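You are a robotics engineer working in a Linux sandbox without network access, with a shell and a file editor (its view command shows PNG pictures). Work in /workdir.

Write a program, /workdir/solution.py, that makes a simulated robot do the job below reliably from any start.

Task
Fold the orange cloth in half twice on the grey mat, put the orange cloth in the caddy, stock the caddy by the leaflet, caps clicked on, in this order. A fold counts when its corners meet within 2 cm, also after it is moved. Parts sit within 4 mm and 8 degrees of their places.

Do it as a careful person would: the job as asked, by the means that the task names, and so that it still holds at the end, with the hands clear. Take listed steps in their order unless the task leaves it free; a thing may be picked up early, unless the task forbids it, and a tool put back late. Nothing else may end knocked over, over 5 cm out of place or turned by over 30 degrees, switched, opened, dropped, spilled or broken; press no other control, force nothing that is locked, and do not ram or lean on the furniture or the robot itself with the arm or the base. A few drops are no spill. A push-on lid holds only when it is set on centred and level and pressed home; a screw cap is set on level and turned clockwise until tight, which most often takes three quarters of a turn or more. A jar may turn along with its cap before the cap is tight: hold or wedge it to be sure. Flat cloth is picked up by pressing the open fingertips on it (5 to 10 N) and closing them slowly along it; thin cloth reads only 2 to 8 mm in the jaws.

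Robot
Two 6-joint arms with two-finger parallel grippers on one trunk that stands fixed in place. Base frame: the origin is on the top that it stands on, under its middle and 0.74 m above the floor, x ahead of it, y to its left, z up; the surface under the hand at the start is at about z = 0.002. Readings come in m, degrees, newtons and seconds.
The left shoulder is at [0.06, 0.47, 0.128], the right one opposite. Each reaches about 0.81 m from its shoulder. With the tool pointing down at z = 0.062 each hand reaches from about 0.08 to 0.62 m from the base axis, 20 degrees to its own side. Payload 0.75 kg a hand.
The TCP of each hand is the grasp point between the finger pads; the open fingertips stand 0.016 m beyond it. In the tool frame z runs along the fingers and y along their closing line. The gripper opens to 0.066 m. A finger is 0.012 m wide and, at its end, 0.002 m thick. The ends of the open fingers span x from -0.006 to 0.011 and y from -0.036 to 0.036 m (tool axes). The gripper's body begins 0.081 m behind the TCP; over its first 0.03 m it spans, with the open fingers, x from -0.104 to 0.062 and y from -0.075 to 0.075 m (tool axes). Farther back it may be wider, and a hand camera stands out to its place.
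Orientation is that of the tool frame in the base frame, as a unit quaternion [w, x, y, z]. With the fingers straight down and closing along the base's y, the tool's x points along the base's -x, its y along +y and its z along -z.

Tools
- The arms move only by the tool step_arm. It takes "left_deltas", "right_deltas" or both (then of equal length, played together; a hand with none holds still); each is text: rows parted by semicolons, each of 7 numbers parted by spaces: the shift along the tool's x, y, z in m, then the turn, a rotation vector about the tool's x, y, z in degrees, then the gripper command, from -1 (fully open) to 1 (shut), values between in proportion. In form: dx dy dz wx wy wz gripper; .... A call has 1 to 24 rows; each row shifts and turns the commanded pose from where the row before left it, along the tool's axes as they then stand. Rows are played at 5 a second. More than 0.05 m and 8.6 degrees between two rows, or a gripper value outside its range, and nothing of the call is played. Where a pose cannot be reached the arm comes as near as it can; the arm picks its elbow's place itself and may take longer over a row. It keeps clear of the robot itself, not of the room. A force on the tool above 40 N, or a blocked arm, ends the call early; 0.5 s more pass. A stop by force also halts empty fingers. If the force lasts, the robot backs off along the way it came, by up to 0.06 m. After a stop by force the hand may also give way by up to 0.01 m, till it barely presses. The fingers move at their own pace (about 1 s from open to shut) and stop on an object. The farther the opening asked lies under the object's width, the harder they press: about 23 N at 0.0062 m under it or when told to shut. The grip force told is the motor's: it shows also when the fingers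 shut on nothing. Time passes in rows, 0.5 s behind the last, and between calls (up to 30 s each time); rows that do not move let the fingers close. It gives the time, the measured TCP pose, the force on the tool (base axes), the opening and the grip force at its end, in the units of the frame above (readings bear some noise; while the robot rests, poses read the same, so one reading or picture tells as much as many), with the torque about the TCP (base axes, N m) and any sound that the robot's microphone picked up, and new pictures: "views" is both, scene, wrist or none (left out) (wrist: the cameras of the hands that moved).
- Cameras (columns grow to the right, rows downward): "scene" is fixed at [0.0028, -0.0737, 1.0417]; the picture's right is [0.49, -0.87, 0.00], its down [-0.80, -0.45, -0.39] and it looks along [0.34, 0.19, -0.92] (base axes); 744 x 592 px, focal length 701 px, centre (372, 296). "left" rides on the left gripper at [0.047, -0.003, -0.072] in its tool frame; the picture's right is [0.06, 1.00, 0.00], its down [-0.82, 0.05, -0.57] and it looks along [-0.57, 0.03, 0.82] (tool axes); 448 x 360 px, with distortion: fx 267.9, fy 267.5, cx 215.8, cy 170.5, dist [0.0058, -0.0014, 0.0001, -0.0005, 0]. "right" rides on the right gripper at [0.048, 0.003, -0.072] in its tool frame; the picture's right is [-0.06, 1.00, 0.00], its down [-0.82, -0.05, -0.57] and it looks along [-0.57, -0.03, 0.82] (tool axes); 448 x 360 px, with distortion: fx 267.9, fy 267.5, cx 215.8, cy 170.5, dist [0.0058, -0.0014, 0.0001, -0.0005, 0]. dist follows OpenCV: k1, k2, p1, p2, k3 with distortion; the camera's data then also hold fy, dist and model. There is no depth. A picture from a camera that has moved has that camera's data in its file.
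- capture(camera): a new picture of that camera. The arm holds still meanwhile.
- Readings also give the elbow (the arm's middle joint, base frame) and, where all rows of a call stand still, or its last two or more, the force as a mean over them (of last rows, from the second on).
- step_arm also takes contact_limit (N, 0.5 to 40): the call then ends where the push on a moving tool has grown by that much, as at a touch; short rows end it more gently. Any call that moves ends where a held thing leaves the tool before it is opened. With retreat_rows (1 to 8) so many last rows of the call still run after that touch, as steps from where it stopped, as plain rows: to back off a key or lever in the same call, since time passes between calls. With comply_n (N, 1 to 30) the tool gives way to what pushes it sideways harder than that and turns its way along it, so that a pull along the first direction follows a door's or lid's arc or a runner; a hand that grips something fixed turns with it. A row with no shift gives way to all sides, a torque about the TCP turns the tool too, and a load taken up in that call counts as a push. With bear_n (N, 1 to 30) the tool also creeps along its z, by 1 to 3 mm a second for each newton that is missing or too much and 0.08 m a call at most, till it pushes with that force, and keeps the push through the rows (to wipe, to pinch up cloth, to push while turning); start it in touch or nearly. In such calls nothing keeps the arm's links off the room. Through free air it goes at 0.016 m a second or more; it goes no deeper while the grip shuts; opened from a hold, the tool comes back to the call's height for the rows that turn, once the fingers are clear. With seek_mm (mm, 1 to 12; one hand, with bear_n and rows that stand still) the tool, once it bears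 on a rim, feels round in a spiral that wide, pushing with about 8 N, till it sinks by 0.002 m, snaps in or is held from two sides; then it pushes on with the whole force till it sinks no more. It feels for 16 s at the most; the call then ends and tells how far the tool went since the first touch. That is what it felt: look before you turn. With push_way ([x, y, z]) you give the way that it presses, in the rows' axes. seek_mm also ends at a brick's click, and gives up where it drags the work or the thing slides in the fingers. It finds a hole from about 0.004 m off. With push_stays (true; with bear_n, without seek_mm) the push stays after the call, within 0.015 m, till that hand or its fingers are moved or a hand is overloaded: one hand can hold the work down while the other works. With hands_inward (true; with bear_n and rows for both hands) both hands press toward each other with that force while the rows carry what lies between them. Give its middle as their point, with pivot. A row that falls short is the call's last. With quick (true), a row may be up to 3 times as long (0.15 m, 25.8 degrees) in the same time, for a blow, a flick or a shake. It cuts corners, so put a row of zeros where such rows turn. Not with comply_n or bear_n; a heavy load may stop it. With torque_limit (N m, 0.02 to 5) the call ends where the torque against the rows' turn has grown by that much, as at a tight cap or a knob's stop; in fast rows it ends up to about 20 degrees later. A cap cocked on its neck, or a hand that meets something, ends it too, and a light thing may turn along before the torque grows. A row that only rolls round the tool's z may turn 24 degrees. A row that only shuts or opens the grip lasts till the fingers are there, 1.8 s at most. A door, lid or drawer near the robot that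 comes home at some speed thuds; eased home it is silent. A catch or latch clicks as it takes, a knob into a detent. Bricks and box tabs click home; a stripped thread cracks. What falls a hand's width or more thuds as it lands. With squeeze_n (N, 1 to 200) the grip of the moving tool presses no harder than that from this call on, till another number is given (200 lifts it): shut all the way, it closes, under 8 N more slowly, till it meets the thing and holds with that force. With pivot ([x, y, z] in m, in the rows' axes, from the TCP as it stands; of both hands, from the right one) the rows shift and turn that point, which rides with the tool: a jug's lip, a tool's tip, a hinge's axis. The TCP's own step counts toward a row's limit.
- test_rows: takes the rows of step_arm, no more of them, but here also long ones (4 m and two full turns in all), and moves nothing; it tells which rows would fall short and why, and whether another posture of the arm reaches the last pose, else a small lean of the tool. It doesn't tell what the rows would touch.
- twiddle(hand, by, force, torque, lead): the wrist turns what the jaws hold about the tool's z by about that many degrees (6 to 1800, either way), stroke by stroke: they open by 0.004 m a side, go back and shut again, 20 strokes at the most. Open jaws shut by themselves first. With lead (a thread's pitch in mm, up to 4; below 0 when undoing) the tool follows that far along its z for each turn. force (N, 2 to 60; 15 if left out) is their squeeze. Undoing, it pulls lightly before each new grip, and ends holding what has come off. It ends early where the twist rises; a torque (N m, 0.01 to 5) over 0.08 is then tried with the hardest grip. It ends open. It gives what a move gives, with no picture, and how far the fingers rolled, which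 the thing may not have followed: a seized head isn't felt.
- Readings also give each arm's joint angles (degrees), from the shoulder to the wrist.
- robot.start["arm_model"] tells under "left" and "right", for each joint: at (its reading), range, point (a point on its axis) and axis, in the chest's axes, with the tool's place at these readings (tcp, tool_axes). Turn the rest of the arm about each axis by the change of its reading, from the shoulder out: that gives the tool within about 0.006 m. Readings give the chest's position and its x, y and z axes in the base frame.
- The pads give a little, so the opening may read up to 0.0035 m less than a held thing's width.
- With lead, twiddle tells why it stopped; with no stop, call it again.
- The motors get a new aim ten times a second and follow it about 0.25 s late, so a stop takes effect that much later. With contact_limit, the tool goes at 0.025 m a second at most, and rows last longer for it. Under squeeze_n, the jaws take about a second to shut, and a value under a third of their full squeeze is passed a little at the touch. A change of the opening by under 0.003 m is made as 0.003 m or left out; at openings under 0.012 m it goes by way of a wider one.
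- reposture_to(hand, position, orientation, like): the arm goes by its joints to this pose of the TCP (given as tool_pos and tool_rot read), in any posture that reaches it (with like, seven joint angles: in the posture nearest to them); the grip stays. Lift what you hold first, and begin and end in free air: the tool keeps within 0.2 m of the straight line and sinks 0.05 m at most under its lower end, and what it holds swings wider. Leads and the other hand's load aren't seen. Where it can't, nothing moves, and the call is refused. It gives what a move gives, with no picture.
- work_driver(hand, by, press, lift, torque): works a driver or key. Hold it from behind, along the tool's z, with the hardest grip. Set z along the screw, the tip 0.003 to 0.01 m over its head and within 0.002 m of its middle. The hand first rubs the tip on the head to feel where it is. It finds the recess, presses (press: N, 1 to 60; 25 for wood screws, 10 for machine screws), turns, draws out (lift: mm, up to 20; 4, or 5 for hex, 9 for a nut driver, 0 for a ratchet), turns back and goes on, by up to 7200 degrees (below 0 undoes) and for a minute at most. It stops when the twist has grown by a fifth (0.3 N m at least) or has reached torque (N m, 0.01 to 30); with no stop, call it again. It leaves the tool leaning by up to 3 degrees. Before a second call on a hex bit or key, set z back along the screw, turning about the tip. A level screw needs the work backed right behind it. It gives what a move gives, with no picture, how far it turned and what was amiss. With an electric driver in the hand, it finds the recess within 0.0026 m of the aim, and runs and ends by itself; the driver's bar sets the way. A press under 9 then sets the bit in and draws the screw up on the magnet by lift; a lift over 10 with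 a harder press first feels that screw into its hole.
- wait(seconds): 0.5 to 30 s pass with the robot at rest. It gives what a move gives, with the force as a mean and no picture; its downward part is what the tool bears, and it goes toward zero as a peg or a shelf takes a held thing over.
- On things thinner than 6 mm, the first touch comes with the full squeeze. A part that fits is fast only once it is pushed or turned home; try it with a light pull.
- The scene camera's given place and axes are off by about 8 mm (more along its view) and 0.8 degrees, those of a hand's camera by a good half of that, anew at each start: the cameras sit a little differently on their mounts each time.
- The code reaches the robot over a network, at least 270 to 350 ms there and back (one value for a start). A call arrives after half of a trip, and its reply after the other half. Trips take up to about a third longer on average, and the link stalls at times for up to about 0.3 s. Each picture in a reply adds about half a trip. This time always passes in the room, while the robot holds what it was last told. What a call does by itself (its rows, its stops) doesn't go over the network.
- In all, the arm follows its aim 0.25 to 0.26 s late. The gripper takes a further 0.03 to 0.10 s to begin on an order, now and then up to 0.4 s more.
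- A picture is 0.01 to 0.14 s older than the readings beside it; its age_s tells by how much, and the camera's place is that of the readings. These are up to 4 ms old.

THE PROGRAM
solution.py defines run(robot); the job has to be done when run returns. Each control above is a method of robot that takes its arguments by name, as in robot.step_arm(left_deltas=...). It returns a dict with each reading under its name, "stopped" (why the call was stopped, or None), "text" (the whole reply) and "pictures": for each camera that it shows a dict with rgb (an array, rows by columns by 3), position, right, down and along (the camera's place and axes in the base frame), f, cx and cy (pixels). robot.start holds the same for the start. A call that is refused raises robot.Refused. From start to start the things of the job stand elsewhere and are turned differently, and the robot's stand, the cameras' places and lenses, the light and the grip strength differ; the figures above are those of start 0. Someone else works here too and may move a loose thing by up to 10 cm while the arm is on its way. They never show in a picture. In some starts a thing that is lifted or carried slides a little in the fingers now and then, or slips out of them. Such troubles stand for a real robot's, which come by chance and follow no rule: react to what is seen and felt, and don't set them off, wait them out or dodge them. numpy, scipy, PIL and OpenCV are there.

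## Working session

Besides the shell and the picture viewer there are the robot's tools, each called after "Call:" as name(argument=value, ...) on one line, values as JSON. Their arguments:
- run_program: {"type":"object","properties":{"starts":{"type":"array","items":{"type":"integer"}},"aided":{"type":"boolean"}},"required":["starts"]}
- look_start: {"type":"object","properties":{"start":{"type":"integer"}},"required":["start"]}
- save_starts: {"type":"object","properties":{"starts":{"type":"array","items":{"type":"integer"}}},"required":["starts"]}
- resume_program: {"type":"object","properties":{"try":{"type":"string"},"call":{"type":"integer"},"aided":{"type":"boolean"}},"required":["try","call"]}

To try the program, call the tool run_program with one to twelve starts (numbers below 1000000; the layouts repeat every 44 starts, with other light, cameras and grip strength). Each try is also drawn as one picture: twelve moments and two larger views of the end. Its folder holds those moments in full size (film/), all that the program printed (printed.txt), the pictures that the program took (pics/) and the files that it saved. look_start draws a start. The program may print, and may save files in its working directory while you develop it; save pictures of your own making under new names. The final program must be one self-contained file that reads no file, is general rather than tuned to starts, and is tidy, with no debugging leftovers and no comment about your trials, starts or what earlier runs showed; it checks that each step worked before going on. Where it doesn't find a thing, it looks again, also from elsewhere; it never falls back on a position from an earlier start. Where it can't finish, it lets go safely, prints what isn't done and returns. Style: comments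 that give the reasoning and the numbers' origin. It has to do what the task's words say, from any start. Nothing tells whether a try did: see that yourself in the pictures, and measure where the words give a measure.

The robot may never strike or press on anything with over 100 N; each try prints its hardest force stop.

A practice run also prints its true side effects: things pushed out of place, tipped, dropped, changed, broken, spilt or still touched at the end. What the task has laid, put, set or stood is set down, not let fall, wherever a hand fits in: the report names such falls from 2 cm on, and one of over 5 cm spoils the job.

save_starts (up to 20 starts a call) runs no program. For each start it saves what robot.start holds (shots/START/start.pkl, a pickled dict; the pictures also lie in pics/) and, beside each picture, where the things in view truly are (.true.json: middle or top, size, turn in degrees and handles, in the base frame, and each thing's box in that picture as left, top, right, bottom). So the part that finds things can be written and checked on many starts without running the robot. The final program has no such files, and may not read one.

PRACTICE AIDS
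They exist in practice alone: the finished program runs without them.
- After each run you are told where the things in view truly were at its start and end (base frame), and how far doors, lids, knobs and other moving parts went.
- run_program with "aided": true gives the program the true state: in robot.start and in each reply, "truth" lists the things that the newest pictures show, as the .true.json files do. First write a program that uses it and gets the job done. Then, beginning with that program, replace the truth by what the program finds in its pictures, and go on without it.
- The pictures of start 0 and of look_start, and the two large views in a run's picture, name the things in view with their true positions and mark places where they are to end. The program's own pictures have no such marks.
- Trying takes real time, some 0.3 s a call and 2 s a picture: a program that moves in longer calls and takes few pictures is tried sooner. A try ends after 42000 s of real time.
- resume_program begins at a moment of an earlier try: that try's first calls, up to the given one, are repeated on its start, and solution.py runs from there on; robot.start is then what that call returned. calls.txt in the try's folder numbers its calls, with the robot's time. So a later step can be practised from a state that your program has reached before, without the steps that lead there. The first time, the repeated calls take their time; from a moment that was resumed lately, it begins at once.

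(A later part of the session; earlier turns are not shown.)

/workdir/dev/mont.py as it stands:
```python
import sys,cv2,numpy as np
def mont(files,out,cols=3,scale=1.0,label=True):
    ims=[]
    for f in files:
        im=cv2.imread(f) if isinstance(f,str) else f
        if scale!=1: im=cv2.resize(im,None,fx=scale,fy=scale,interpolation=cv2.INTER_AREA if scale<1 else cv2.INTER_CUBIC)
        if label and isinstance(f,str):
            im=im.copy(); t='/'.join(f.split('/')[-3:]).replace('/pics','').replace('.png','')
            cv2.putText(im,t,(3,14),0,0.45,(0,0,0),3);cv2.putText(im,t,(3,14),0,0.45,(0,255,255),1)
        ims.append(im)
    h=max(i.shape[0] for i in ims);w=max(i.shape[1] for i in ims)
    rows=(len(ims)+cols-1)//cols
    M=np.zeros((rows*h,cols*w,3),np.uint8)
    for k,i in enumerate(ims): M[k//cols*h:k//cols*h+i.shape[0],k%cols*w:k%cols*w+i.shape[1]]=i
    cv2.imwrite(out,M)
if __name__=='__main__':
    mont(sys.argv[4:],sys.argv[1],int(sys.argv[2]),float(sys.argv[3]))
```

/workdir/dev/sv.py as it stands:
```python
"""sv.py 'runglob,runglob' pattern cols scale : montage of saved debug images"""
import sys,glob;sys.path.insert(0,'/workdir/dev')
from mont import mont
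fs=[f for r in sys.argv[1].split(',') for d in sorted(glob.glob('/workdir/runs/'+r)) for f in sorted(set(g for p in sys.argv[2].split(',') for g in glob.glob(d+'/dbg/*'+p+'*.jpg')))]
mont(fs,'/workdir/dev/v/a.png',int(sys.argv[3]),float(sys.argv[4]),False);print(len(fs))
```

View /workdir/dev/v/a.png

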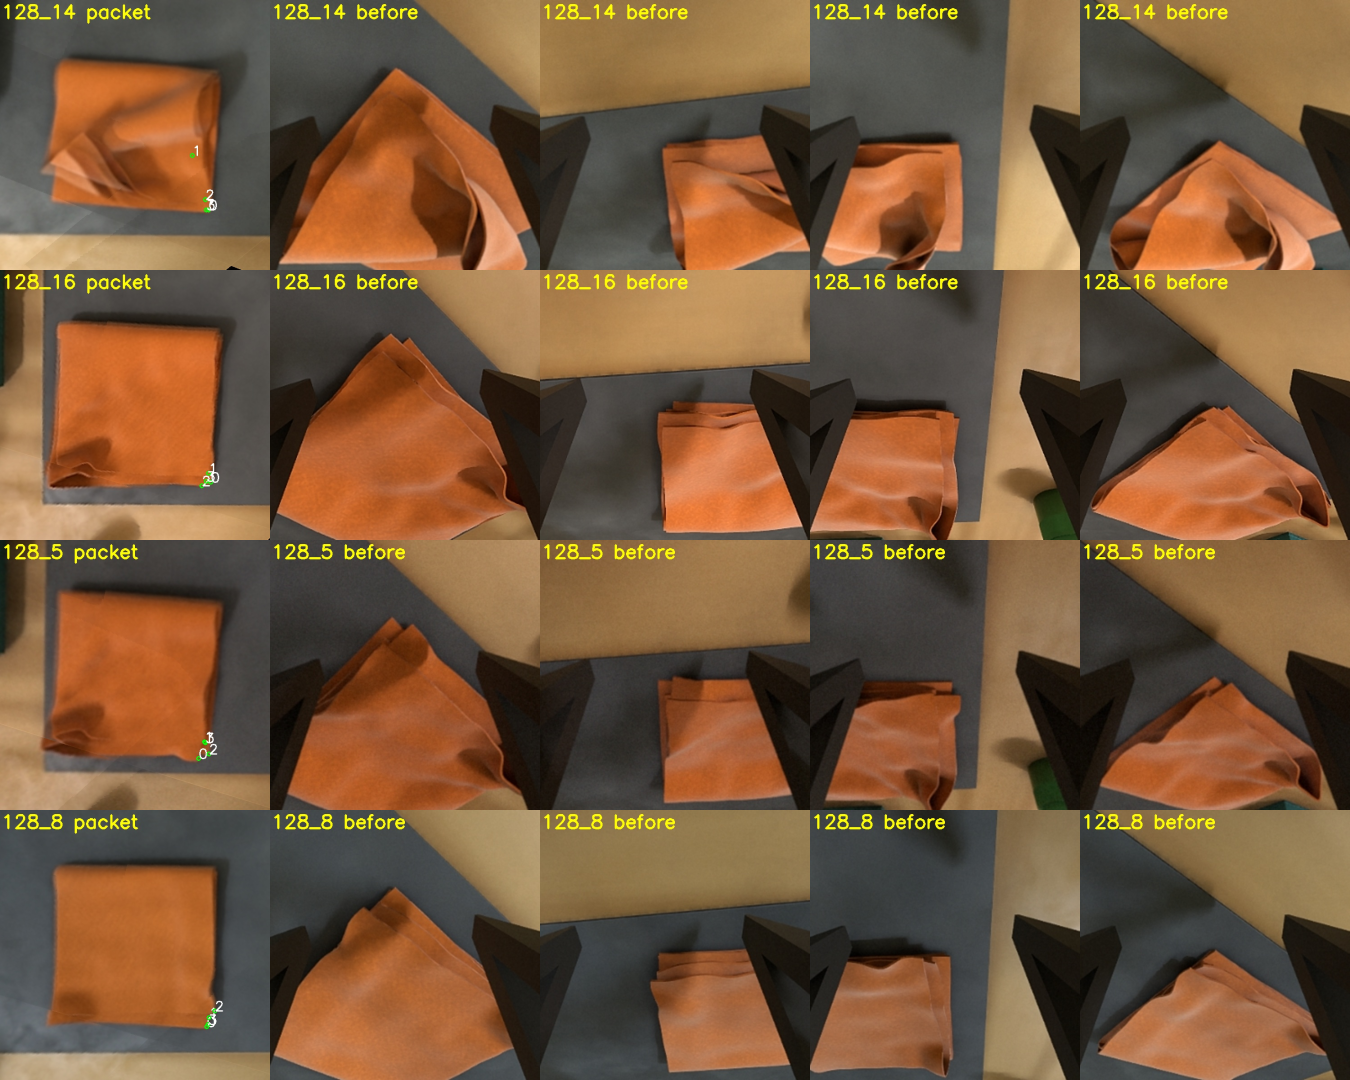

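```bash
cd /workdir && python dev/sv.py '128_start14,128_start0,128_start6,128_start16' S_strip,T_down,T_low,S_packet 8 .3; grep -n "^pinch\|^rel\|^sheet" runs/128_start14/dbg.txt | cut -c1-160 | tail -22; grep "^sheet packet" runs/128_start*/dbg.txt | cut -c1-160
```

```text
24
42:sheet laid 0.405 [220, 168, 177, 181] [2, 33, 2, 34]  unseen 0
59:pinch left 0.0024
62:pinch right 0.0022
88:sheet laid 0.987 [280, 273, 272, 283] [24, 2, 10, 6]  unseen 0
115:sheet laid 1.015 [280, 278, 279, 282] [11, 9, 8, 1]  unseen 123
142:sheet laid 1.024 [279, 278, 281, 282] [4, 2, 5, 1]  unseen 0
166:pinch left 0.0022
169:pinch right 0.0022
195:sheet strip 0.536 [141, 287, 147, 282] [3, 3, 10, 1] MIS 10 unseen 0
197:rel start [[3, 131, 3], [-1, 138, 4], [1, -138, 3], [4, -142, 12]]
216:rel down [[29, 82, 24], [9, 122, 30], [0, -137, 3], [3, -139, 12]]
219:pinch 0.0019 0.0019
220:rel shut [[29, 82, 24], [10, 122, 29], [0, -137, 3], [3, -139, 12]]
227:rel low [[-16, -90, 12], [-3, -119, 29], [0, -137, 3], [3, -139, 12]]
228:pinch [0.0019, 0.0019] 0.0167
234:rel laid [[-15, -93, 11], [-3, -131, 20], [0, -137, 3], [3, -139, 12]]
242:rel patted [[-15, -92, 11], [0, -130, 9], [1, -139, 3], [3, -139, 7]]
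249:sheet packet 0.245 [141, 129, 150, 129] [2, 3, 7, 6] MIS 50 unseen 0
264:rel stroked [[-13, -94, 12], [2, -135, 9], [1, -139, 3], [3, -139, 7]]
281:pinch 0.0041
295:sheet tray 0.244 [152, 128, 136, 137] [11, 4, 1, 6] MIS 40 unseen 0
runs/128_start0/dbg.txt:sheet packet 0.282 [144, 140, 146, 158] [5, 1, 7, 3] MIS 13 unseen 0
runs/128_start0/dbg.txt:sheet packet 0.262 [139, 141, 151, 139] [6, 2, 6, 15] MIS 25 unseen 0
runs/128_start0/dbg.txt:sheet packet 0.259 [138, 143, 148, 134] [0, 4, 10, 2] MIS 13 unseen 0
runs/128_start1/dbg.txt:sheet packet 0.271 [140, 147, 149, 139] [2, 4, 5, 4] MIS 17 unseen 0
runs/128_start10/dbg.txt:sheet packet 0.271 [144, 135, 146, 149] [1, 0, 6, 2] MIS 9 unseen 0
runs/128_start11/dbg.txt:sheet packet 0.274 [143, 140, 143, 150] [1, 2, 4, 3] MIS 14 unseen 0
runs/128_start14/dbg.txt:sheet packet 0.245 [141, 129, 150, 129] [2, 3, 7, 6] MIS 50 unseen 0
runs/128_start16/dbg.txt:sheet packet 0.274 [145, 139, 144, 149] [2, 1, 7, 3] MIS 14 unseen 0
runs/128_start17/dbg.txt:sheet packet 0.268 [145, 141, 141, 143] [1, 4, 4, 2] MIS 15 unseen 0
runs/128_start2/dbg.txt:sheet packet 0.269 [140, 143, 144, 144] [2, 5, 6, 3] MIS 15 unseen 0
runs/128_start3/dbg.txt:sheet packet 0.276 [145, 143, 144, 148] [2, 7, 4, 1] MIS 11 unseen 0
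runs/128_start5/dbg.txt:sheet packet 0.273 [141, 140, 146, 149] [5, 2, 5, 3] MIS 15 unseen 0
runs/128_start6/dbg.txt:sheet packet 0.269 [139, 136, 145, 152] [1, 0, 6, 5] MIS 16 unseen 0
runs/128_start8/dbg.txt:sheet packet 0.267 [144, 145, 143, 139] [4, 6, 4, 2] MIS 17 unseen 0
```

View /workdir/dev/v/a.png

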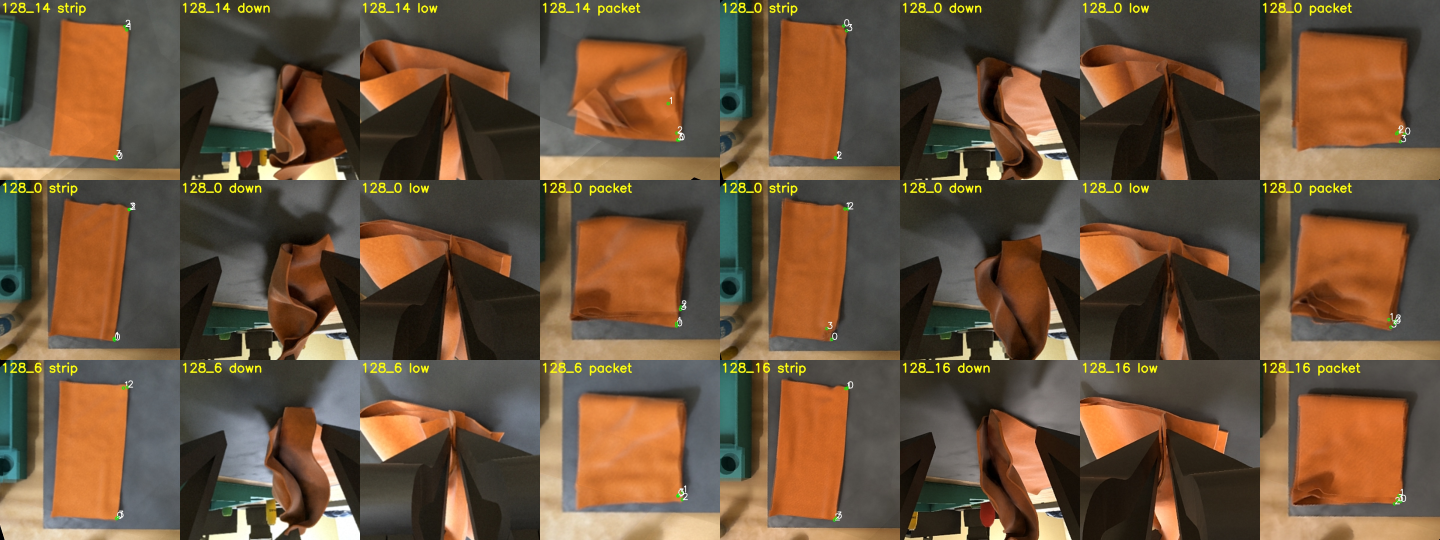

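```bash
cd /workdir && cat dev/logv.py dev/fake.py | head -60; cat src/f_sheet.py
```

```text
import sys,pickle,cv2,numpy as np,glob
sys.path.insert(0,'/workdir/dev')
from mont import mont
def rundir(run):return sorted(glob.glob(f'/workdir/runs/{run}'))[-1]
def load(run):
    log=pickle.load(open(rundir(run)+'/log.pkl','rb'))
    for t,r in log:
        for P in r.get('pictures',{}).values():
            if P.get('rgb') is None:P['rgb']=cv2.imdecode(P['png'],1)
    return log
def pics(run,sel=None,cam=None,tag=None):
    log=load(run);out=[]
    for i,(t,r) in enumerate(log):
        if sel and i not in sel:continue
        if tag and not t.startswith(tag):continue
        for c,P in r.get('pictures',{}).items():
            if cam and c not in cam:continue
            im=np.ascontiguousarray(P['rgb'][...,::-1])
            if c=='scene' and cam!=['scene']:im=cv2.resize(im,(452,360),interpolation=cv2.INTER_AREA)[:,:448].copy()
            s=f'{i} {t} {c[0]}';cv2.putText(im,s,(3,20),0,0.7,(0,0,0),4);cv2.putText(im,s,(3,20),0,0.7,(0,255,255),1);out.append(im)
    return out
if __name__=='__main__':
    a=sys.argv;sel=[i for p in a[2].split(',') for i in range(int(p.split('-')[0]),int(p.split('-')[-1])+1)]
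    ims=[i for run in a[1].split(',') for i in pics(run,sel,a[5].split(',') if len(a)>5 else None)]
    mont(ims,'/workdir/dev/v/a.png',int(a[3]),float(a[4]));print(len(ims))
"""a robot that only adds up its rows, for catching exceptions"""
import sys;sys.path.insert(0,'/workdir/dev')
from replay import *
class Fake:
    Refused=Exception
    def __init__(s,reply):
        s.start=dict(reply);s.start['pictures']={};s.r=dict(s.start);s.n=0;s.pose={k:read_pose(reply,k) for k in SHOULDER}
    def step_arm(s,**k):
        r=dict(s.r);s.n+=1
        for side in SHOULDER:
            if side+'_deltas' not in k:continue
            p,R=s.pose[side];rows=k[side+'_deltas'].split(';');assert len(rows)<=24
            for row in rows:
                v=np.array(row.split(),float);assert norm(v[:3])<=.05 and norm(v[3:6])<=8.6,v
                p=p+R@v[:3];R=R@rot(v[3:6]);q=inverse(side,p,R)
                if not reachable(side,p,R,0):print('unreachable',side,p,q)
            s.pose[side]=p,R;r[side+'_tool_pos']=p;r[side+'_tool_rot']=np.roll(Rotation.from_matrix(R).as_quat(),1)
            r[side+'_opening']=max(.002,(1-v[6])/2*.066);r[side+'_grasp_force']=20.
        r['stopped']=None;r['text']='';r['time_s']+=len(rows)*.2+.8;s.r=r;return r
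    def capture(s,**k):return {'pictures':{}}
def state(run,name):
    f=sorted(glob.glob(rundir(run)+f'/state_{name}*.pkl'),key=lambda f:int(f[:-4].split('_')[-1]))[0];k,wd,a,e=pickle.load(open(f,'rb'));w=World();vars(w).update(wd);return w,int(f[:-4].split('_')[-1])
def sheet_at(run,name,log=None,n=3):
    w,i=state(run,name);log=log or load(run);off=0
    l=([x for x in open(rundir(run)+'/dbg.txt') if x.startswith('resumed')]+['-'])[0].split()
    if l[0]=='resumed':off=int(l[1][:-4].split('_')[-1])
    vs=[View(r,'right',w) for t,r in log[:i-off+1] if 'right' in r.get('pictures',{})][-n:]
    w.adjust(vs,('mat','caddy'),CLOSE,keep=False);return Sheet.seen_in(vs,np.array([.37,-.12,0])),w,log[i-off][1]
import glob
# ---------------------------------------------------------------------------------------------
# Seeing the cloth
# ---------------------------------------------------------------------------------------------

SIDE = 0.278        # of the cloth, as it measures lying flat
CLOTH_Z = 0.004     # the top of one layer on the mat


class Sheet:
    """The cloth's outline as the views show it at the height of an edge that lies on the mat."""

    @classmethod
    def seen_in(cls, views, middle, z=CLOTH_Z):
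        """The largest orange thing round this place, or None."""
        grid = Map(middle - 0.36, middle + 0.36, 0.001)
        masks, seen = zip(*(grid.warp(view, view.orange(), z) for view in views))
        share = (np.array(masks) * seen).sum(0) / np.maximum(np.sum(seen, 0), 1)
        found = blobs(share > 0.5, 5000)
        dbg_views(views)  #DBG
        return cls(grid, ndimage.binary_fill_holes(found[0]), share, np.any(seen, 0)) if found else None

    def __init__(self, grid, mask, share, seen):
        self.grid, self.mask, self.share, self.seen = grid, mask, share, seen
        self.unseen = np.sum(grow(mask, 3) & ~seen)
        self.area = self.mask.sum() * self.grid.cell ** 2 / SIDE ** 2
        self.middle = self.grid.to_table(np.argwhere(self.mask).mean(0)[::-1], 0)
        rim = max(cv2.findContours(self.mask.astype(np.uint8), cv2.RETR_EXTERNAL, cv2.CHAIN_APPROX_NONE)[0], key=len)
        self.yaw = cv2.minAreaRect(rim)[2]
        # The outline runs anticlockwise, with a point for each mm.
        rim = ndimage.gaussian_filter1d(rim[::-1, 0].astype(float), 1, 0, mode="wrap")
        run = np.r_[0, np.cumsum(norm(np.diff(rim, axis=0)))]
        self.rim = self.grid.to_table(np.stack([np.interp(np.arange(run[-1]), run, c) for c in rim.T], 1), 0)

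    def taut(self):
        """The same with its hollows bridged, as where a hem bows up between its corners."""
        hull = cv2.convexHull(cv2.findNonZero(self.mask.astype(np.uint8)))
        return Sheet(self.grid, cv2.fillConvexPoly(np.zeros(self.mask.shape, np.uint8), hull, 1) > 0, self.share, self.seen)

    def border(self, way):
        """The straight line along the side that faces about this way, as (point, outward heading)."""
        way += wrap(self.yaw - way, 90)
        offsets = self.rim - self.middle
        out, along = offsets @ toward(way), offsets @ toward(way + 90)
        keep = (out > 0) & (np.abs(along) < 0.75 * np.abs(along).max())
        fit = least_squares(lambda line: line[0] + line[1] * along[keep] - out[keep], [np.median(out[keep]), 0],
                            loss="cauchy", f_scale=0.001).x
        return self.middle + toward(way) * fit[0], way - np.degrees(np.arctan(fit[1]))

    def frame(self, way):
        """Where the four borders meet, anticlockwise from the corner ahead and to the left."""
        lines = [self.border(way + 90 * k) for k in range(4)]
        normals = np.array([toward(h)[:2] for _, h in lines])
        reach = np.array([p @ toward(h) for p, h in lines])
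        return np.array([at_height(np.linalg.solve(normals[[k, k - 3]], reach[[k, k - 3]]), 0) for k in range(4)])

    def shape(self, way):
        """The frame's sides, and how far each of its corners lies off the outline."""
        frame = self.frame(way)
        return norm(frame - np.roll(frame, -1, 0)), np.array([norm(self.nearest(p) - p) for p in frame])

    def shift_in(self, view, near):
        """How a close view has the straight edge at this place shifted, or None if it is not there."""
        along = unit(np.roll(self.rim, -3, 0) - np.roll(self.rim, 3, 0))
        points = self.rim + UP * CLOTH_Z
        keep = np.flatnonzero((norm(self.rim - at_height(near, 0)) < 0.05) & view.sees(points))[::2]
        points, outward = points[keep], np.cross(along[keep], UP)
        i, found, _ = view.find_edges(points, along[keep], outward, -view.tealness, 18, 0.15)
        beyond = ((view.on_plane(found, CLOTH_Z) - points[i]) * outward[i]).sum(1)
        if len(i) == 0 or np.sum(np.abs(beyond - np.median(beyond)) < 0.003) < 0.35 * len(keep):
            return None
        dbg("shift %.1f" % (np.median(beyond) * 1e3), np.sum(np.abs(beyond - np.median(beyond)) < 0.003), len(keep))  #DBG
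        return unit(outward.sum(0)) * np.median(beyond)

    def still_in(self, view, near):
        """Whether a close view has most of the cloth round this place where it was."""
        points = self.grid.points(CLOTH_Z)[::2, ::2]
        inside = grow(self.mask, -5)[::2, ::2] & (norm(points - near) < 0.035) & view.sees(points)
        orange = sample(view.orange(), view.pixels(points[inside]), 0, False) > 0
        dbg("still", orange.sum(), inside.sum())  #DBG
        return orange.sum() >= 0.6 * inside.sum()

    def nearest(self, p):
        return self.rim[np.argmin(norm(self.rim - at_height(p, 0)))]

    def edge(self, p, way):
        """Where a line from p leaves the cloth, as a mean over the width of a pinch."""
        offsets = self.rim - at_height(p, 0)
        near = (np.abs(offsets @ toward(way + 90)) < 0.016) & (offsets @ toward(way) > 0)
        return at_height(p, 0) + toward(way) * np.median(offsets[near] @ toward(way))

    def peaks(self):
        """Points of the outline that may be corners: (doubt, index in the outline, inward heading).

        A corner that lies free is sharp, square and at the same place in all views; the end of a
        fold is blunter, and as it stands higher the views disagree about it.
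        """
        def chords(mm):
            return [unit(np.roll(self.rim, -sign * mm, 0) - self.rim) for sign in (1, -1)]

        def angles(mm):
            ahead, behind = chords(mm)
            return np.degrees(np.arctan2(np.cross(ahead, behind)[:, 2], (ahead * behind).sum(1))) % 360

        fine, mid, coarse = angles(5), angles(11), angles(22)
        disputed = ndimage.uniform_filter(4 * self.share * (1 - self.share), 21)
        result = []
        for k in np.flatnonzero((mid == ndimage.minimum_filter1d(mid, 31, mode="wrap")) & (mid < 145)):
            doubt = max(0, fine[k] - 105) + abs(mid[k] - 92) / 2 + abs(coarse[k] - 88) / 2
            doubt += 200 * sample(disputed, self.grid.to_cells(self.rim[k:k + 1]))[0]
            result.append((doubt, k, heading(sum(chords(22))[k])))
        return sorted(result)

    def hems(self):
        """Pairs of peaks that may be the ends of one hem, as (doubt, [(corner, along the hem, across it)] * 2).

        Between neighbouring corners the outline is no longer than the hem and winds little; on
        its way to the opposite corner it has to get round a third one.
        """
        ways = np.roll(self.rim, -8, 0) - np.roll(self.rim, 8, 0)
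        ways = np.degrees(np.arctan2(ways[:, 1], ways[:, 0]))
        winding = np.abs(wrap(np.roll(ways, -1) - ways))
        result = []
        for (doubt, i, inward), (other_doubt, j, other_inward) in itertools.permutations(self.peaks()[:8], 2):
            between_them = np.arange(i, i + (j - i) % len(self.rim)) % len(self.rim)
            chord = self.rim[j] - self.rim[i]
            if 0.1 < norm(chord) < SIDE + 0.012 and len(between_them) < 0.55 * len(self.rim):
                ends = (self.rim[i], inward - 45, inward + 45), (self.rim[j], other_inward + 45, other_inward - 45)
                askew = abs(wrap(ends[0][1] - heading(chord))) + abs(wrap(ends[1][1] - heading(-chord)))
                doubts = (doubt, other_doubt, askew / 6, winding[between_them[18:-18]].sum() / 5,
                          max(0, len(between_them) - 1000 * SIDE) / 2, 300 * max(0, 0.18 - norm(chord)))
                dbg_hem(ends, doubts)  #DBG
                result.append((sum(doubts), ends))
        return sorted(result, key=lambda hem: hem[0])


def caddy_side(world):
    """How far right the caddy reaches."""
    return world.point("caddy", box_points(BLOCK[0], TRAY[1], 1))[:, 1].min()


def work_place(world):
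    """Where the cloth is spread: as far left as the mat, the caddy and the right hand's reach allow."""
    x, y, _ = world.pose("mat")[0]
    return np.array([x - 0.035, min(0.03, y + MAT_HALF[0] - 0.004, caddy_side(world) - 0.02) - SIDE / 2 - 0.016, 0])


def look_at_cloth(arms, caddy_first=False):
    """Three views from nearly straight above, turned so that the fingers hide different parts.

    If they miss some of the cloth, more are added from round about.
    """
    arms.jaws.update(dict.fromkeys(SHOULDER, FULL_OPENING))
    place, tray, views = work_place(arms.world), arms.world.point("caddy", TRAY_MIDDLE), []
    on_mat = [("right", place + [*offset, 0]) for offset in ((0.03, 0), (0.03, 0.1), (0, -0.12), (-0.08, 0.03))]
    at_caddy = [("left", tray + [*offset, 0]) for offset in ((0, 0), (-0.1, -0.08))]
    for side, target in at_caddy + on_mat if caddy_first else on_mat + at_caddy:
        others, fresh = {other: PARKED[other] for other in SHOULDER if other != side}, []
        for turn in (60, 0, -60):
            pose = looking_at(target, heading(target - SHOULDER[side]) + turn, -20, 0.245)
            if reachable(side, *pose):
                travel(arms, {side: pose, **({} if fresh else others)}, look=True)
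                fresh.append(arms.view(side))
        arms.world.adjust(fresh, ("mat", "caddy"), CLOSE)
        views += fresh
        sheet = Sheet.seen_in(views, target)
        if sheet and sheet.unseen < 150:
            break
    if not sheet:
        raise Trouble("the cloth was not found")
    return sheet
```

```bash
cd /workdir && cat src/c_arm.py; sed -n 1,140p src/b_view.py
```

```text
# ---------------------------------------------------------------------------------------------
# Moving the arms
# ---------------------------------------------------------------------------------------------

ROWS_PER_CALL = 24
ROW_TURN = 6.0      # of the 8.6 degrees that a row may turn; the rest is room for the trailing
TRAVEL = 0.03       # m a row (0.15 m/s) in free air
GIVE = 0.2          # degrees that a joint's reading lags for each N m, measured against the table
SAFE_Z = 0.19       # the fingertips then clear the tallest part, 0.118, with a cap in them


def trailing(side, joints, way):
    """How far each joint's command lies ahead of its reading; way (-1 to 1) is how it last turned.

    Measured in free air: the friction has a fixed part and one that grows with the load, and the
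    shoulder also droops under the load.
    """
    load = gravity_torque(side, joints)
    friction = np.array([0.12, 0.15, 0.1, 0.12, 0.12, 0.12]) + np.array([0, 0.1, 0.07, 0, 0, 0]) * np.abs(load)
    return way * friction - np.array([0, 0.17, 0, 0, 0, 0]) * load


class Arms:
    """Both arms, addressed in true poses.

    Rows are steps from the last command, which is never told. It is taken to lie ahead of the
    joint readings by the trailing, so each move also makes up for what the one before fell short.
    """

    def __init__(self, robot, world):
        self.robot, self.world, self.reply = robot, world, robot.start
        self.way = {side: np.zeros(6) for side in SHOULDER}
        self.snaps = 0      # heard so far
        self.lead = {}      # of a command that was left beyond something firm
        self.jaws = {side: self.opening(side) for side in SHOULDER}

    def joints(self, side):
        return inverse(side, *read_pose(self.reply, side))

    def pose(self, side):
        return self.world.tool_pose(side, self.joints(side))

    def tip(self, side):
        p, R = self.pose(side)
        return p + R @ TIP

    def opening(self, side):
        return self.reply[side + "_opening"]

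    def told(self, side):
        """The joint readings that the last command would give in free air."""
        return self.joints(side) + self.lead.get(side, 0)

    def play(self, tracks, look=False, tied=False, **options):
        """Run equally long tracks of (joint readings, opening), one per hand, as rows.

        Says whether they ran to their end. What hands fall short that are tied to something is
        not made up for: that would wind the soft arms up, and they would spring when let go.
        """
        steps = [self.steps(side, track) for side, track in tracks.items()]
        rows = []
        for together in zip(*steps):    # a step that is too long for one row is split
            parts = 1 + int(max(max(norm(shift) / 0.049, norm(turn) / 8.5) for shift, turn, _ in together))
            rows += [[" ".join(f"{v:.6f}" for v in (*shift @ rot(turn * k / parts) / parts, *turn / parts, grip))
                      for shift, turn, grip in together] for k in range(parts)]
        for first in range(0, len(rows), ROWS_PER_CALL):
            lines = zip(*rows[first:first + ROWS_PER_CALL])
            last = first + ROWS_PER_CALL >= len(rows)
            self.reply = self.robot.step_arm(**{side + "_deltas": "; ".join(own) for side, own in zip(tracks, lines)},
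                                             views="wrist" if look and last else "none", **options)
            self.snaps += "snap" in self.reply["text"]
            dbg_move(self, {s: t[first:first + ROWS_PER_CALL] or t for s, t in tracks.items()}, options)  #DBG
            if self.reply["stopped"] or "out of reach" in self.reply["text"]:
                return False
        if tied:
            self.lead.update({side: track[-1][0] - self.joints(side) for side, track in tracks.items()})
        return True

    def steps(self, side, track):
        """(shift, turn, gripper command) from each command of the track to the next."""
        before, steps = self.told(side), []
        self.lead.pop(side, None)
        p0, R0 = forward(side, before + trailing(side, before, self.way[side]))[:2]
        for joints, self.jaws[side] in track:
            # A joint that is asked for a tenth of a degree or more counts as turning that way.
            self.way[side] = np.clip(self.way[side] + 20 * (joints - before), -1, 1)
            p, R = forward(side, joints + trailing(side, joints, self.way[side]))[:2]
            steps.append((R0.T @ (p - p0), rotvec(R0.T @ R), np.clip(1 - 2 * self.jaws[side] / FULL_OPENING, -1, 1)))
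            before, p0, R0 = joints, p, R
        return steps

    def track(self, routes, step):
        """Tracks along routes of poses; the hands pass their n-th poses at the same time."""
        tracks = {side: [] for side in routes}
        here = {side: self.world.tool_pose(side, self.told(side)) for side in routes}
        *_, last = legs = list(zip(*routes.values()))
        for leg in legs:
            count = 0 if leg is not last else 1
            for side, end in zip(routes, leg):
                swing, roll = swing_and_roll(side, here[side], end)
                count = max(count, norm(end[0] - here[side][0]) / step, np.hypot(norm(swing), roll) / ROW_TURN)
            count = int(np.ceil(count - 1e-3))
            for side, end in zip(routes, leg):
                poses = between(side, here[side], end, np.linspace(0, 1, count + 1)[1:])
                tracks[side] += [(self.world.joints_for(side, pose), self.jaws[side]) for pose in poses]
                here[side] = end
        return tracks

    def move_all(self, routes, step=TRAVEL, rest=0, look=False, **options):
        tracks = self.track(routes, step)
        # A picture is up to 0.14 s older than its readings, so the hand rests a row before it.
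        rest = max(rest, int(look))
        return self.play({side: t + t[-1:] * rest for side, t in tracks.items()}, look, **options)

    def move(self, side, *route, **options):
        return self.move_all({side: route}, **options)

    def set_jaws(self, openings, rows=1, look=False, **options):
        tracks = {side: [(self.joints(side), o)
                         for o in np.linspace(self.jaws[side], opening, rows + 1)[1:]]
                  for side, opening in openings.items()}
        return self.play(tracks, look, **options)

    def settle(self, poses, within=0.001, tries=3):
        """Move again till the fingertips lie this close to where the poses put them."""
        for _ in range(tries):
            off = {side: [pose] for side, pose in poses.items()
                   if norm(self.tip(side) - pose[0] - pose[1] @ TIP) > within}
            if off:
                self.move_all(off, rest=1)

    def push(self, side, pose, force=0.0, rows=4):
        """Go to a pose that may be blocked, and press down on it with this force.

        Each joint is led by its own share of the load. A command that merely lies lower would
        tilt the soft arm and drag the work sideways.
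        """
        start, end = self.told(side), self.world.joints_for(side, pose)
        end = end - GIVE * force * jacobian(side, end)[2]
        track = [(joints, self.jaws[side]) for joints in np.linspace(start, end, rows + 1)[1:]]
        self.play({side: track + track[-1:]}, tied=True)

    def view(self, side):
        """The hand's picture at the end of the last move, or a new one."""
        if side not in self.reply.get("pictures", {}):
            self.reply = {**self.reply, "pictures": self.robot.capture(camera=side)["pictures"]}
        return View(self.reply, side, self.world)

    def look(self, poses):
        self.move_all({side: [pose] for side, pose in poses.items()}, look=True)
        return [self.view(side) for side in poses]


# ---------------------------------------------------------------------------------------------
# The first look round
# ---------------------------------------------------------------------------------------------

def survey_pose(x, y, yaw):
    return np.array([x, y, 0.27]), tool_rot(yaw, -12)


# Places over the table from which the cameras cover all that the hands can reach. The fingers hide
# the lower corners of a picture, so the views overlap and turn.
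SURVEY = [{"left": survey_pose(*left), "right": survey_pose(*right)} for left, right in (
    ((0.33, 0.42, 0), (0.27, -0.16, 10)), ((0.30, 0.24, 0), (0.25, -0.30, 40)),
    ((0.33, 0.20, -50), (0.36, -0.34, 90)), ((0.27, 0.32, -110), (0.20, -0.22, -10)),
    ((0.30, 0.42, -150), (0.40, -0.26, 130)), ((0.42, 0.36, -120), (0.30, -0.22, 60)))]
ELSEWHERE = [survey_pose(*place) for place in (
    (0.26, 0.50, 20), (0.40, 0.46, -60), (0.38, 0.24, 60), (0.28, 0.16, 40), (0.22, 0.14, -60),
    (0.26, 0.10, -140), (0.16, 0.24, -150), (0.24, 0.30, 170))]
PARKED = {"left": (np.array([0.30, 0.36, 0.27]), tool_rot(-20)),
          "right": (np.array([0.28, -0.44, 0.27]), tool_rot(20))}


def check_poses(side, target, turns, leans, height):
    """Reachable poses that look at the target from several sides."""
    outward = heading(target - SHOULDER[side])
    poses = [looking_at(target, outward + turn, lean, height) for turn, lean in zip(turns, leans)]
    return [pose for pose in poses if reachable(side, *pose) and pose[0][0] < 0.45]


def survey(arms):
    """Find the mat and the caddy, and calibrate both arms on them. Gives the views."""
    world = arms.world
    arms.set_jaws({side: FULL_OPENING for side in SHOULDER})
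    views = [view for poses in SURVEY for view in arms.look(poses)]
    for side in SHOULDER:
        own = [view for view in views if view.side == side]
        world.mounts[side] = (np.mean([v.given_mount[0] for v in own], 0),
                              Rotation.from_matrix([v.given_mount[1] for v in own]).mean().as_matrix())
        world.learn_cast(own)
    world.adjust(views, ("fingers",), WIDE)

    mat = find_rectangle(views, View.grey, MAT_HALF, MAT_TOP)
    if mat is None:
        raise Trouble("the mat was not found")
    world.put("mat", *mat)
    if not find_caddy(world, [view for view in views if view.side == "left"], ("mat",)):
        raise Trouble("the caddy was not found")
    world.adjust(views, ("mat", "caddy"), WIDE, keep=False)

    # Lower and leaning postures, like those of the work, pin the joints' zeros down.
    middle = world.pose("mat")[0]
    for offset, turns, leans in (((0.12, 0.1), (-25, 25), (25, 10)), ((-0.1, 0.1), (-70, 0, 70), (0, 20, 0)),
                                 ((0.1, -0.1), (-40, 40), (-15, 15))):
        for pose in check_poses("right", middle + [*offset, 0], turns, leans, 0.16):
            views += arms.look({"right": pose})
    arms.move("right", PARKED["right"])
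    for target, turns, leans in ((world.point("caddy", SOCKETS.mean(0)), (-100, -35, 35, 100), (0, -15, 0, 0)),
                                 (middle + [-0.05, 0.13, 0], (-20, 15), (15, 30)),
                                 (middle + [0.08, 0.08, 0], (0,), (35,))):
        for pose in check_poses("left", target, turns, leans, 0.18):
            views += arms.look({"left": pose})
    arms.move("left", PARKED["left"])
    world.adjust(views, ("mat", "caddy"), WIDE)
    return views
# ---------------------------------------------------------------------------------------------
# Pictures, and the calibration of the arms from them
# ---------------------------------------------------------------------------------------------

# Sizes of the mat and the caddy, measured in pictures. The caddy's own frame has x along the
# row of sockets, from the first to the last of the leaflet, and y from them toward the tray.
MAT_HALF = np.array([0.21, 0.19])
MAT_TOP = 0.002
BLOCK = (np.array([-0.1, -0.125, 0.0]), np.array([0.1, -0.063, 0.024]))
TRAY = (np.array([-0.1, -0.063, 0.0]), np.array([0.1, 0.125, 0.034]))
TRAY_MIDDLE = np.array([0.0, 0.031, 0.004])
TRAY_HALF = np.array([0.096, 0.09])
SOCKETS = np.array([[x, -0.094, 0.024] for x in (-0.07025, -0.01925, 0.02875, 0.07075)])
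SOCKET_RADII = (0.0165, 0.0215, 0.013, 0.0175)
SOCKET_DEPTH = 0.02

# Colours are told by ln(red / green) and ln(blue / green), which shade hardly changes. Each
# camera's cast is taken out by bringing the wooden top to these values.
WOOD = np.array([0.25, -0.48])


class Edges:
    """Points on a thing's edges, with the edge's direction and the normals of both its faces."""

    def __init__(self, rows):
        self.at, self.along, self.first, self.second = (np.array(c, float) for c in zip(*rows))


def box_edges(low, high, spacing=0.009):
    rows, axes = [], np.eye(3)
    for a, i, j in itertools.product(range(3), (0, 1), (0, 1)):
        b, c = (a + 1) % 3, (a + 2) % 3
        count = max(1, int((high[a] - low[a]) / spacing))
        for t in (np.arange(count) + 0.5) / count:
            p = np.empty(3)
            p[a], p[b], p[c] = low[a] + (high[a] - low[a]) * t, (low, high)[i][b], (low, high)[j][c]
            rows.append((p, axes[a], axes[b] * (2 * i - 1), axes[c] * (2 * j - 1)))
    return rows


MAT_EDGES = Edges(r for r in box_edges(np.r_[-MAT_HALF, 0], np.r_[MAT_HALF, MAT_TOP])
                  if r[0][2] == MAT_TOP)
CADDY_EDGES = Edges(r for r in box_edges(*BLOCK) + box_edges(*TRAY) if r[0][1] != TRAY[0][1])
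RIM_EDGES = Edges((centre + radius * toward(a), toward(a + 90), -toward(a), -toward(a))
                  for centre, radius in zip(SOCKETS, SOCKET_RADII) for a in range(0, 360, 15))


def finger_lines(opening, sign):
    """The corners of a fingertip and the directions of the two long edges that outline the finger
    in its hand's camera (tool frame; triangulated from pictures at several openings)."""
    near, far = (np.array([x, sign * opening / 2, TIP[2]]) for x in (0.0074, -0.0028))
    return near, far, np.array([0.18, sign * 0.511, -1]), np.array([-0.363, sign * 0.101, -1])


def finger_edges(opening):
    rows = []
    for sign in (-1, 1):
        near, far, outer, inner = finger_lines(opening, sign)
        for start, way, steps, out in ((near, outer, np.linspace(0.002, 0.03, 14), [1, 0, 0]),
                                       (far, inner, np.linspace(0.003, 0.055, 20), [0, -sign, 0]),
                                       (near, far - near, np.linspace(0.2, 0.8, 6), [0, -sign, 0])):
            rows += [(start + way * t, unit(way), out, out) for t in steps]
    return Edges(rows)


def read_pose(reply, side):
    turn = Rotation.from_quat(np.roll(reply[side + "_tool_rot"], -1))
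    return np.array(reply[side + "_tool_pos"], float), turn.as_matrix()


def sample(image, pixels, order=1, outside=None):
    mode = {"mode": "nearest"} if outside is None else {"cval": outside}
    return ndimage.map_coordinates(image, [pixels[..., 1], pixels[..., 0]], order=order, **mode)


def blobs(mask, least):
    """The connected parts of a mask with at least so many pixels, the largest first."""
    count, labels, stats, _ = cv2.connectedComponentsWithStats(mask.astype(np.uint8))
    order = sorted(range(1, count), key=lambda k: -stats[k, cv2.CC_STAT_AREA])
    return [labels == k for k in order if stats[k, cv2.CC_STAT_AREA] >= least]


def grow(mask, pixels):
    """The mask widened by so many pixels, or narrowed for a negative number."""
    disc = cv2.getStructuringElement(cv2.MORPH_ELLIPSE, (2 * abs(pixels) + 1,) * 2)
    return (cv2.dilate if pixels > 0 else cv2.erode)(mask.astype(np.uint8), disc) > 0


class View:
    """A hand camera's picture with the best estimate of where it was taken."""

    def __init__(self, reply, side, world):
        picture = reply["pictures"][side]
        self.side, self.world, self.rgb = side, world, picture["rgb"]
        self.shape = self.rgb.shape[:2]
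        self.opening = reply[side + "_opening"]
        p, R = read_pose(reply, side)
        self.joints = inverse(side, p, R)
        axes = np.array([picture["right"], picture["down"], picture["along"]]).T
        self.given_mount = R.T @ (picture["position"] - p), R.T @ axes
        self.given_focal = np.array([picture["f"], picture.get("fy", picture["f"])])
        self.centre = np.array([picture["cx"], picture["cy"]]) - 0.5
        self.radial = picture.get("dist", [0.0])[0]
        self.play = np.zeros(6)     # what the arm's model misses in this one posture
        self.covered = np.zeros(self.shape, bool)   # by parts, which hide the caddy's edges
        self.smooth = cv2.GaussianBlur(self.rgb.astype(np.float32), (0, 0), 0.7) + 4
        world.mounts.setdefault(side, self.given_mount)
        self.balance()
        self.place()

    def balance(self):
        cast = self.world.casts.get(self.side, np.zeros(2))
        image = self.smooth * np.exp([-cast[0], 0, -cast[1]]).astype(np.float32)
        red, green, blue = np.moveaxis(image, 2, 0)
        level = image.mean(axis=2)
        self.light = np.log(level)
        self.red, self.blue = np.log(red / green), np.log(blue / green)
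        # Differences instead of ratios keep a blurred edge in its place.
        self.tealness, self.warmth = (green - red) / level, (red - blue) / level
        wood = (np.abs(self.red - WOOD[0]) < 0.12) & (np.abs(self.blue - WOOD[1]) < 0.15)
        self.table_light = np.median(self.light[wood] if wood.mean() > 0.02 else self.light)

    def place(self):
        """Take up the newest calibration."""
        self.tool = self.world.tool_pose(self.side, self.joints, self.play)
        self.at, self.axes = self.world.camera_pose(self.side, self.tool)
        self.focal = self.given_focal * (1 + self.world.arm(self.side)[FOCAL] / 100)
        mask = np.zeros(self.shape, np.uint8)
        for sign in (-1, 1):
            near, far, outer, inner = finger_lines(self.opening, sign)
            # The last two corners take in the bulge at the finger's root.
            corners = [near, far, far + inner * 0.085, near + outer * 0.055,
                       near + outer * 0.046 + [0.005, 0, 0], near + outer * 0.046 + [0.005, sign * 0.05, 0],
                       near + outer * 0.07 + [-0.03, sign * 0.05, 0]]
            outline = self.pixels(self.from_tool(np.array(corners)))
            cv2.fillConvexPoly(mask, cv2.convexHull(np.round(outline).astype(np.int32)), 1)
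        self.free = ~grow(mask, 3)

    def from_tool(self, points):
        return self.tool[0] + points @ self.tool[1].T
```

```bash
cd /workdir && sed -n 140,262p src/b_view.py; cat dev/replay.py | head -20; cat dev/mont.py
```

```text
        return self.tool[0] + points @ self.tool[1].T

    def for_arm(self, point):
        """Where the arm has to aim, from about this posture, to meet a point seen here."""
        p, R = self.world.tool_pose(self.side, self.joints)
        return p + R @ ((point - self.tool[0]) @ self.tool[1])

    def depth(self, points):
        return (points - self.at) @ self.axes[:, 2]

    def pixels(self, points):
        local = (points - self.at) @ self.axes
        flat = local[..., :2] / np.maximum(local[..., 2:], 0.005)
        bulge = 1 + self.radial * np.minimum((flat ** 2).sum(-1, keepdims=True), 2)
        return flat * bulge * self.focal + self.centre

    def rays(self, pixels):
        flat = (np.asarray(pixels, float) - self.centre) / self.focal
        flat = flat / (1 + self.radial * (flat ** 2).sum(-1, keepdims=True))
        return np.concatenate([flat, np.ones_like(flat[..., :1])], axis=-1) @ self.axes.T

    def on_plane(self, pixels, z):
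        rays = self.rays(pixels)
        return self.at + rays * (z - self.at[2]) / np.minimum(rays[..., 2:], -1e-3)

    def sees(self, points):
        return (sample(self.free, self.pixels(points), 0, False) > 0) & (self.depth(points) > 0.02)

    def find_edges(self, points, along, outward, image, span, least, free=None):
        """Search across predicted edges for where the image falls most steeply going outward.

        Gives the indices of the points with such a fall, its pixels and the pixel normals.
        """
        start = self.pixels(points)
        tangent = unit(self.pixels(points + along * 1e-3) - start)
        normal = tangent[:, ::-1] * [1, -1]
        normal *= np.sign(((self.pixels(points + outward * 1e-3) - start) * normal).sum(1))[:, None]
        steps = np.arange(-span - 2, span + 2.1, 0.5)
        line = start[:, None] + steps[None, :, None] * normal[:, None]
        profile = np.mean([sample(image, line + k * tangent[:, None]) for k in (-1.5, 0, 1.5)], 0)
        steps, fall = steps[2:-2], profile[:, :-4] - profile[:, 4:]
        fall = fall * sample(self.free if free is None else free, line[:, 2:-2], 0, False)
        peak = np.argmax(fall * (1 - 0.3 * np.abs(steps) / span), 1).clip(1, len(steps) - 2)
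        before, top, after = (fall[np.arange(len(points)), peak + k] for k in (-1, 0, 1))
        shift = 0.25 * (before - after) / np.minimum(before - 2 * top + after, -1e-6)
        found = start + (steps[peak] + shift.clip(-0.5, 0.5))[:, None] * normal
        good = np.flatnonzero((top > least) & (before > 0) & (after > 0) & (self.depth(points) > 0.02))
        return good, found[good], normal[good]

    def slopes(self, points, normals):
        """How far the points' pixels move along the normals for a m of their own motion."""
        local = (points - self.at) @ self.axes
        scaled = normals * self.focal / local[:, 2:]
        along = -(scaled * local[:, :2]).sum(1, keepdims=True) / local[:, 2:]
        return np.hstack([scaled, along]) @ self.axes.T

    def teal(self):
        return (self.red < -0.3) & (self.blue > -0.42) & (self.blue < 0.1 - 0.1 * self.red)

    def grey(self):
        return (np.abs(self.red) < 0.15) & (np.abs(self.blue) < 0.25)

    def orange(self):
        return (self.red > 0.2 - 0.36 * self.blue) & (self.blue < -0.2) & (self.red < -1.5 * self.blue)


def moved(pose, change):
    """A pose shifted by change[:3] (mm) and turned by change[3:] about its own origin."""
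    return pose[0] + change[:3] * 1e-3, rot(change[3:]) @ pose[1]


def difference(pose, other):
    return np.r_[(pose[0] - other[0]) * 1e3, rotvec(pose[1] @ other[1].T)]


# What is unknown about an arm, with its likely size (mm, degrees, degrees per N m, per cent).
# The tool is some mm and 2 to 6 degrees off its reading and the camera about 5 mm and 0.4 degrees
# off its given mount; these terms explain that to about 1 mm and 0.15 degrees, the PLAY.
ZEROS, SAG, STAND, MOUNT, FOCAL = slice(0, 6), slice(6, 12), slice(12, 18), slice(18, 24), 24
ARM_SPREAD = np.r_[1.5, 1, 1.2, 2.5, 2.5, 2, 0.01, 0.04, 0.4, 0.7, 0.7, 2,
                   6, 3, 3, 0.25, 0.25, 0.01, 4, 4, 4, 0.25, 0.25, 0.25, 0.5]
PLAY = np.r_[0.8, 0.8, 0.8, 0.15, 0.15, 0.15]
# The caddy may rest with one end on the mat, hence its leeway in height and tilt.
THING_SPREAD = {"mat": np.r_[30, 30, 0.05, 0.01, 0.01, 6], "caddy": np.r_[30, 30, 0.6, 0.15, 0.15, 8]}
NUDGE = np.r_[3, 3, 0.05, 0.01, 0.01, 1.5]     # it slides easily, so every fit allows for this much
SLOTS = {"left": slice(0, 25), "right": slice(25, 50), "mat": slice(50, 56), "caddy": slice(56, 62)}


class World:
    """One least-squares estimate of both arms' errors and of the mat's and caddy's poses."""

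    def __init__(self):
        self.state, self.prior = np.zeros(62), np.zeros(62)
        self.cov = np.diag(np.r_[ARM_SPREAD, ARM_SPREAD, THING_SPREAD["mat"], THING_SPREAD["caddy"]] ** 2)
        self.rough, self.mounts, self.casts = {}, {}, {}

    def arm(self, side):
        return self.state[SLOTS[side]]

    def pose(self, thing):
        return moved(self.rough[thing], self.state[SLOTS[thing]])

    def point(self, thing, own):
        p, R = self.pose(thing)
        return p + np.asarray(own) @ R.T

    def own(self, thing, points):
        p, R = self.pose(thing)
        return (points - p) @ R

    def put(self, thing, x, y, yaw):
        """Start afresh from a rough pose of the thing."""
        slot = SLOTS[thing]
        self.rough[thing] = np.array([x, y, 0.0]), rot_z(yaw)
        self.state[slot] = self.prior[slot] = 0
        self.cov[slot, :] = self.cov[:, slot] = 0
        self.cov[slot, slot] = np.diag(THING_SPREAD[thing] ** 2)

    def tool_pose(self, side, joints, play=np.zeros(6), errors=None):
        """Where the tool truly is at these joint readings."""
        e = self.arm(side) if errors is None else errors
        p, R, _, _ = forward(side, joints + e[ZEROS] + e[SAG] * gravity_torque(side, joints))
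        origin, tilt = moved((SHOULDER[side], np.eye(3)), e[STAND])
import sys;sys.path.insert(0,'/workdir/dev')
from lib import *
import lib
from logv import load,rundir
from mont import mont
lib.dbg_move=lambda *a:None
lib.dbg=lambda *a:print(*a)
class Replay:
    Refused=Exception
    def __init__(s,run):
        s.log=load(run);s.start=s.log[0][1];s.i=0
    def __getattr__(s,n):
        def f(**k):
            s.i+=1;return s.log[s.i][1]
        return f
def draw(v,things=('mat','caddy'),scale=1):
    im=cv2.resize(np.ascontiguousarray(v.rgb[...,::-1]),None,fx=scale,fy=scale,interpolation=cv2.INTER_CUBIC)
    w=v.world
    for t,es in(('mat',[MAT_EDGES]),('caddy',[CADDY_EDGES,RIM_EDGES])):
        if t not in things or t not in w.rough:continue
import sys,cv2,numpy as np
def mont(files,out,cols=3,scale=1.0,label=True):
    ims=[]
    for f in files:
        im=cv2.imread(f) if isinstance(f,str) else f
        if scale!=1: im=cv2.resize(im,None,fx=scale,fy=scale,interpolation=cv2.INTER_AREA if scale<1 else cv2.INTER_CUBIC)
        if label and isinstance(f,str):
            im=im.copy(); t='/'.join(f.split('/')[-3:]).replace('/pics','').replace('.png','')
            cv2.putText(im,t,(3,14),0,0.45,(0,0,0),3);cv2.putText(im,t,(3,14),0,0.45,(0,255,255),1)
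        ims.append(im)
    h=max(i.shape[0] for i in ims);w=max(i.shape[1] for i in ims)
    rows=(len(ims)+cols-1)//cols
    M=np.zeros((rows*h,cols*w,3),np.uint8)
    for k,i in enumerate(ims): M[k//cols*h:k//cols*h+i.shape[0],k%cols*w:k%cols*w+i.shape[1]]=i
    cv2.imwrite(out,M)
if __name__=='__main__':
    mont(sys.argv[4:],sys.argv[1],int(sys.argv[2]),float(sys.argv[3]))
```

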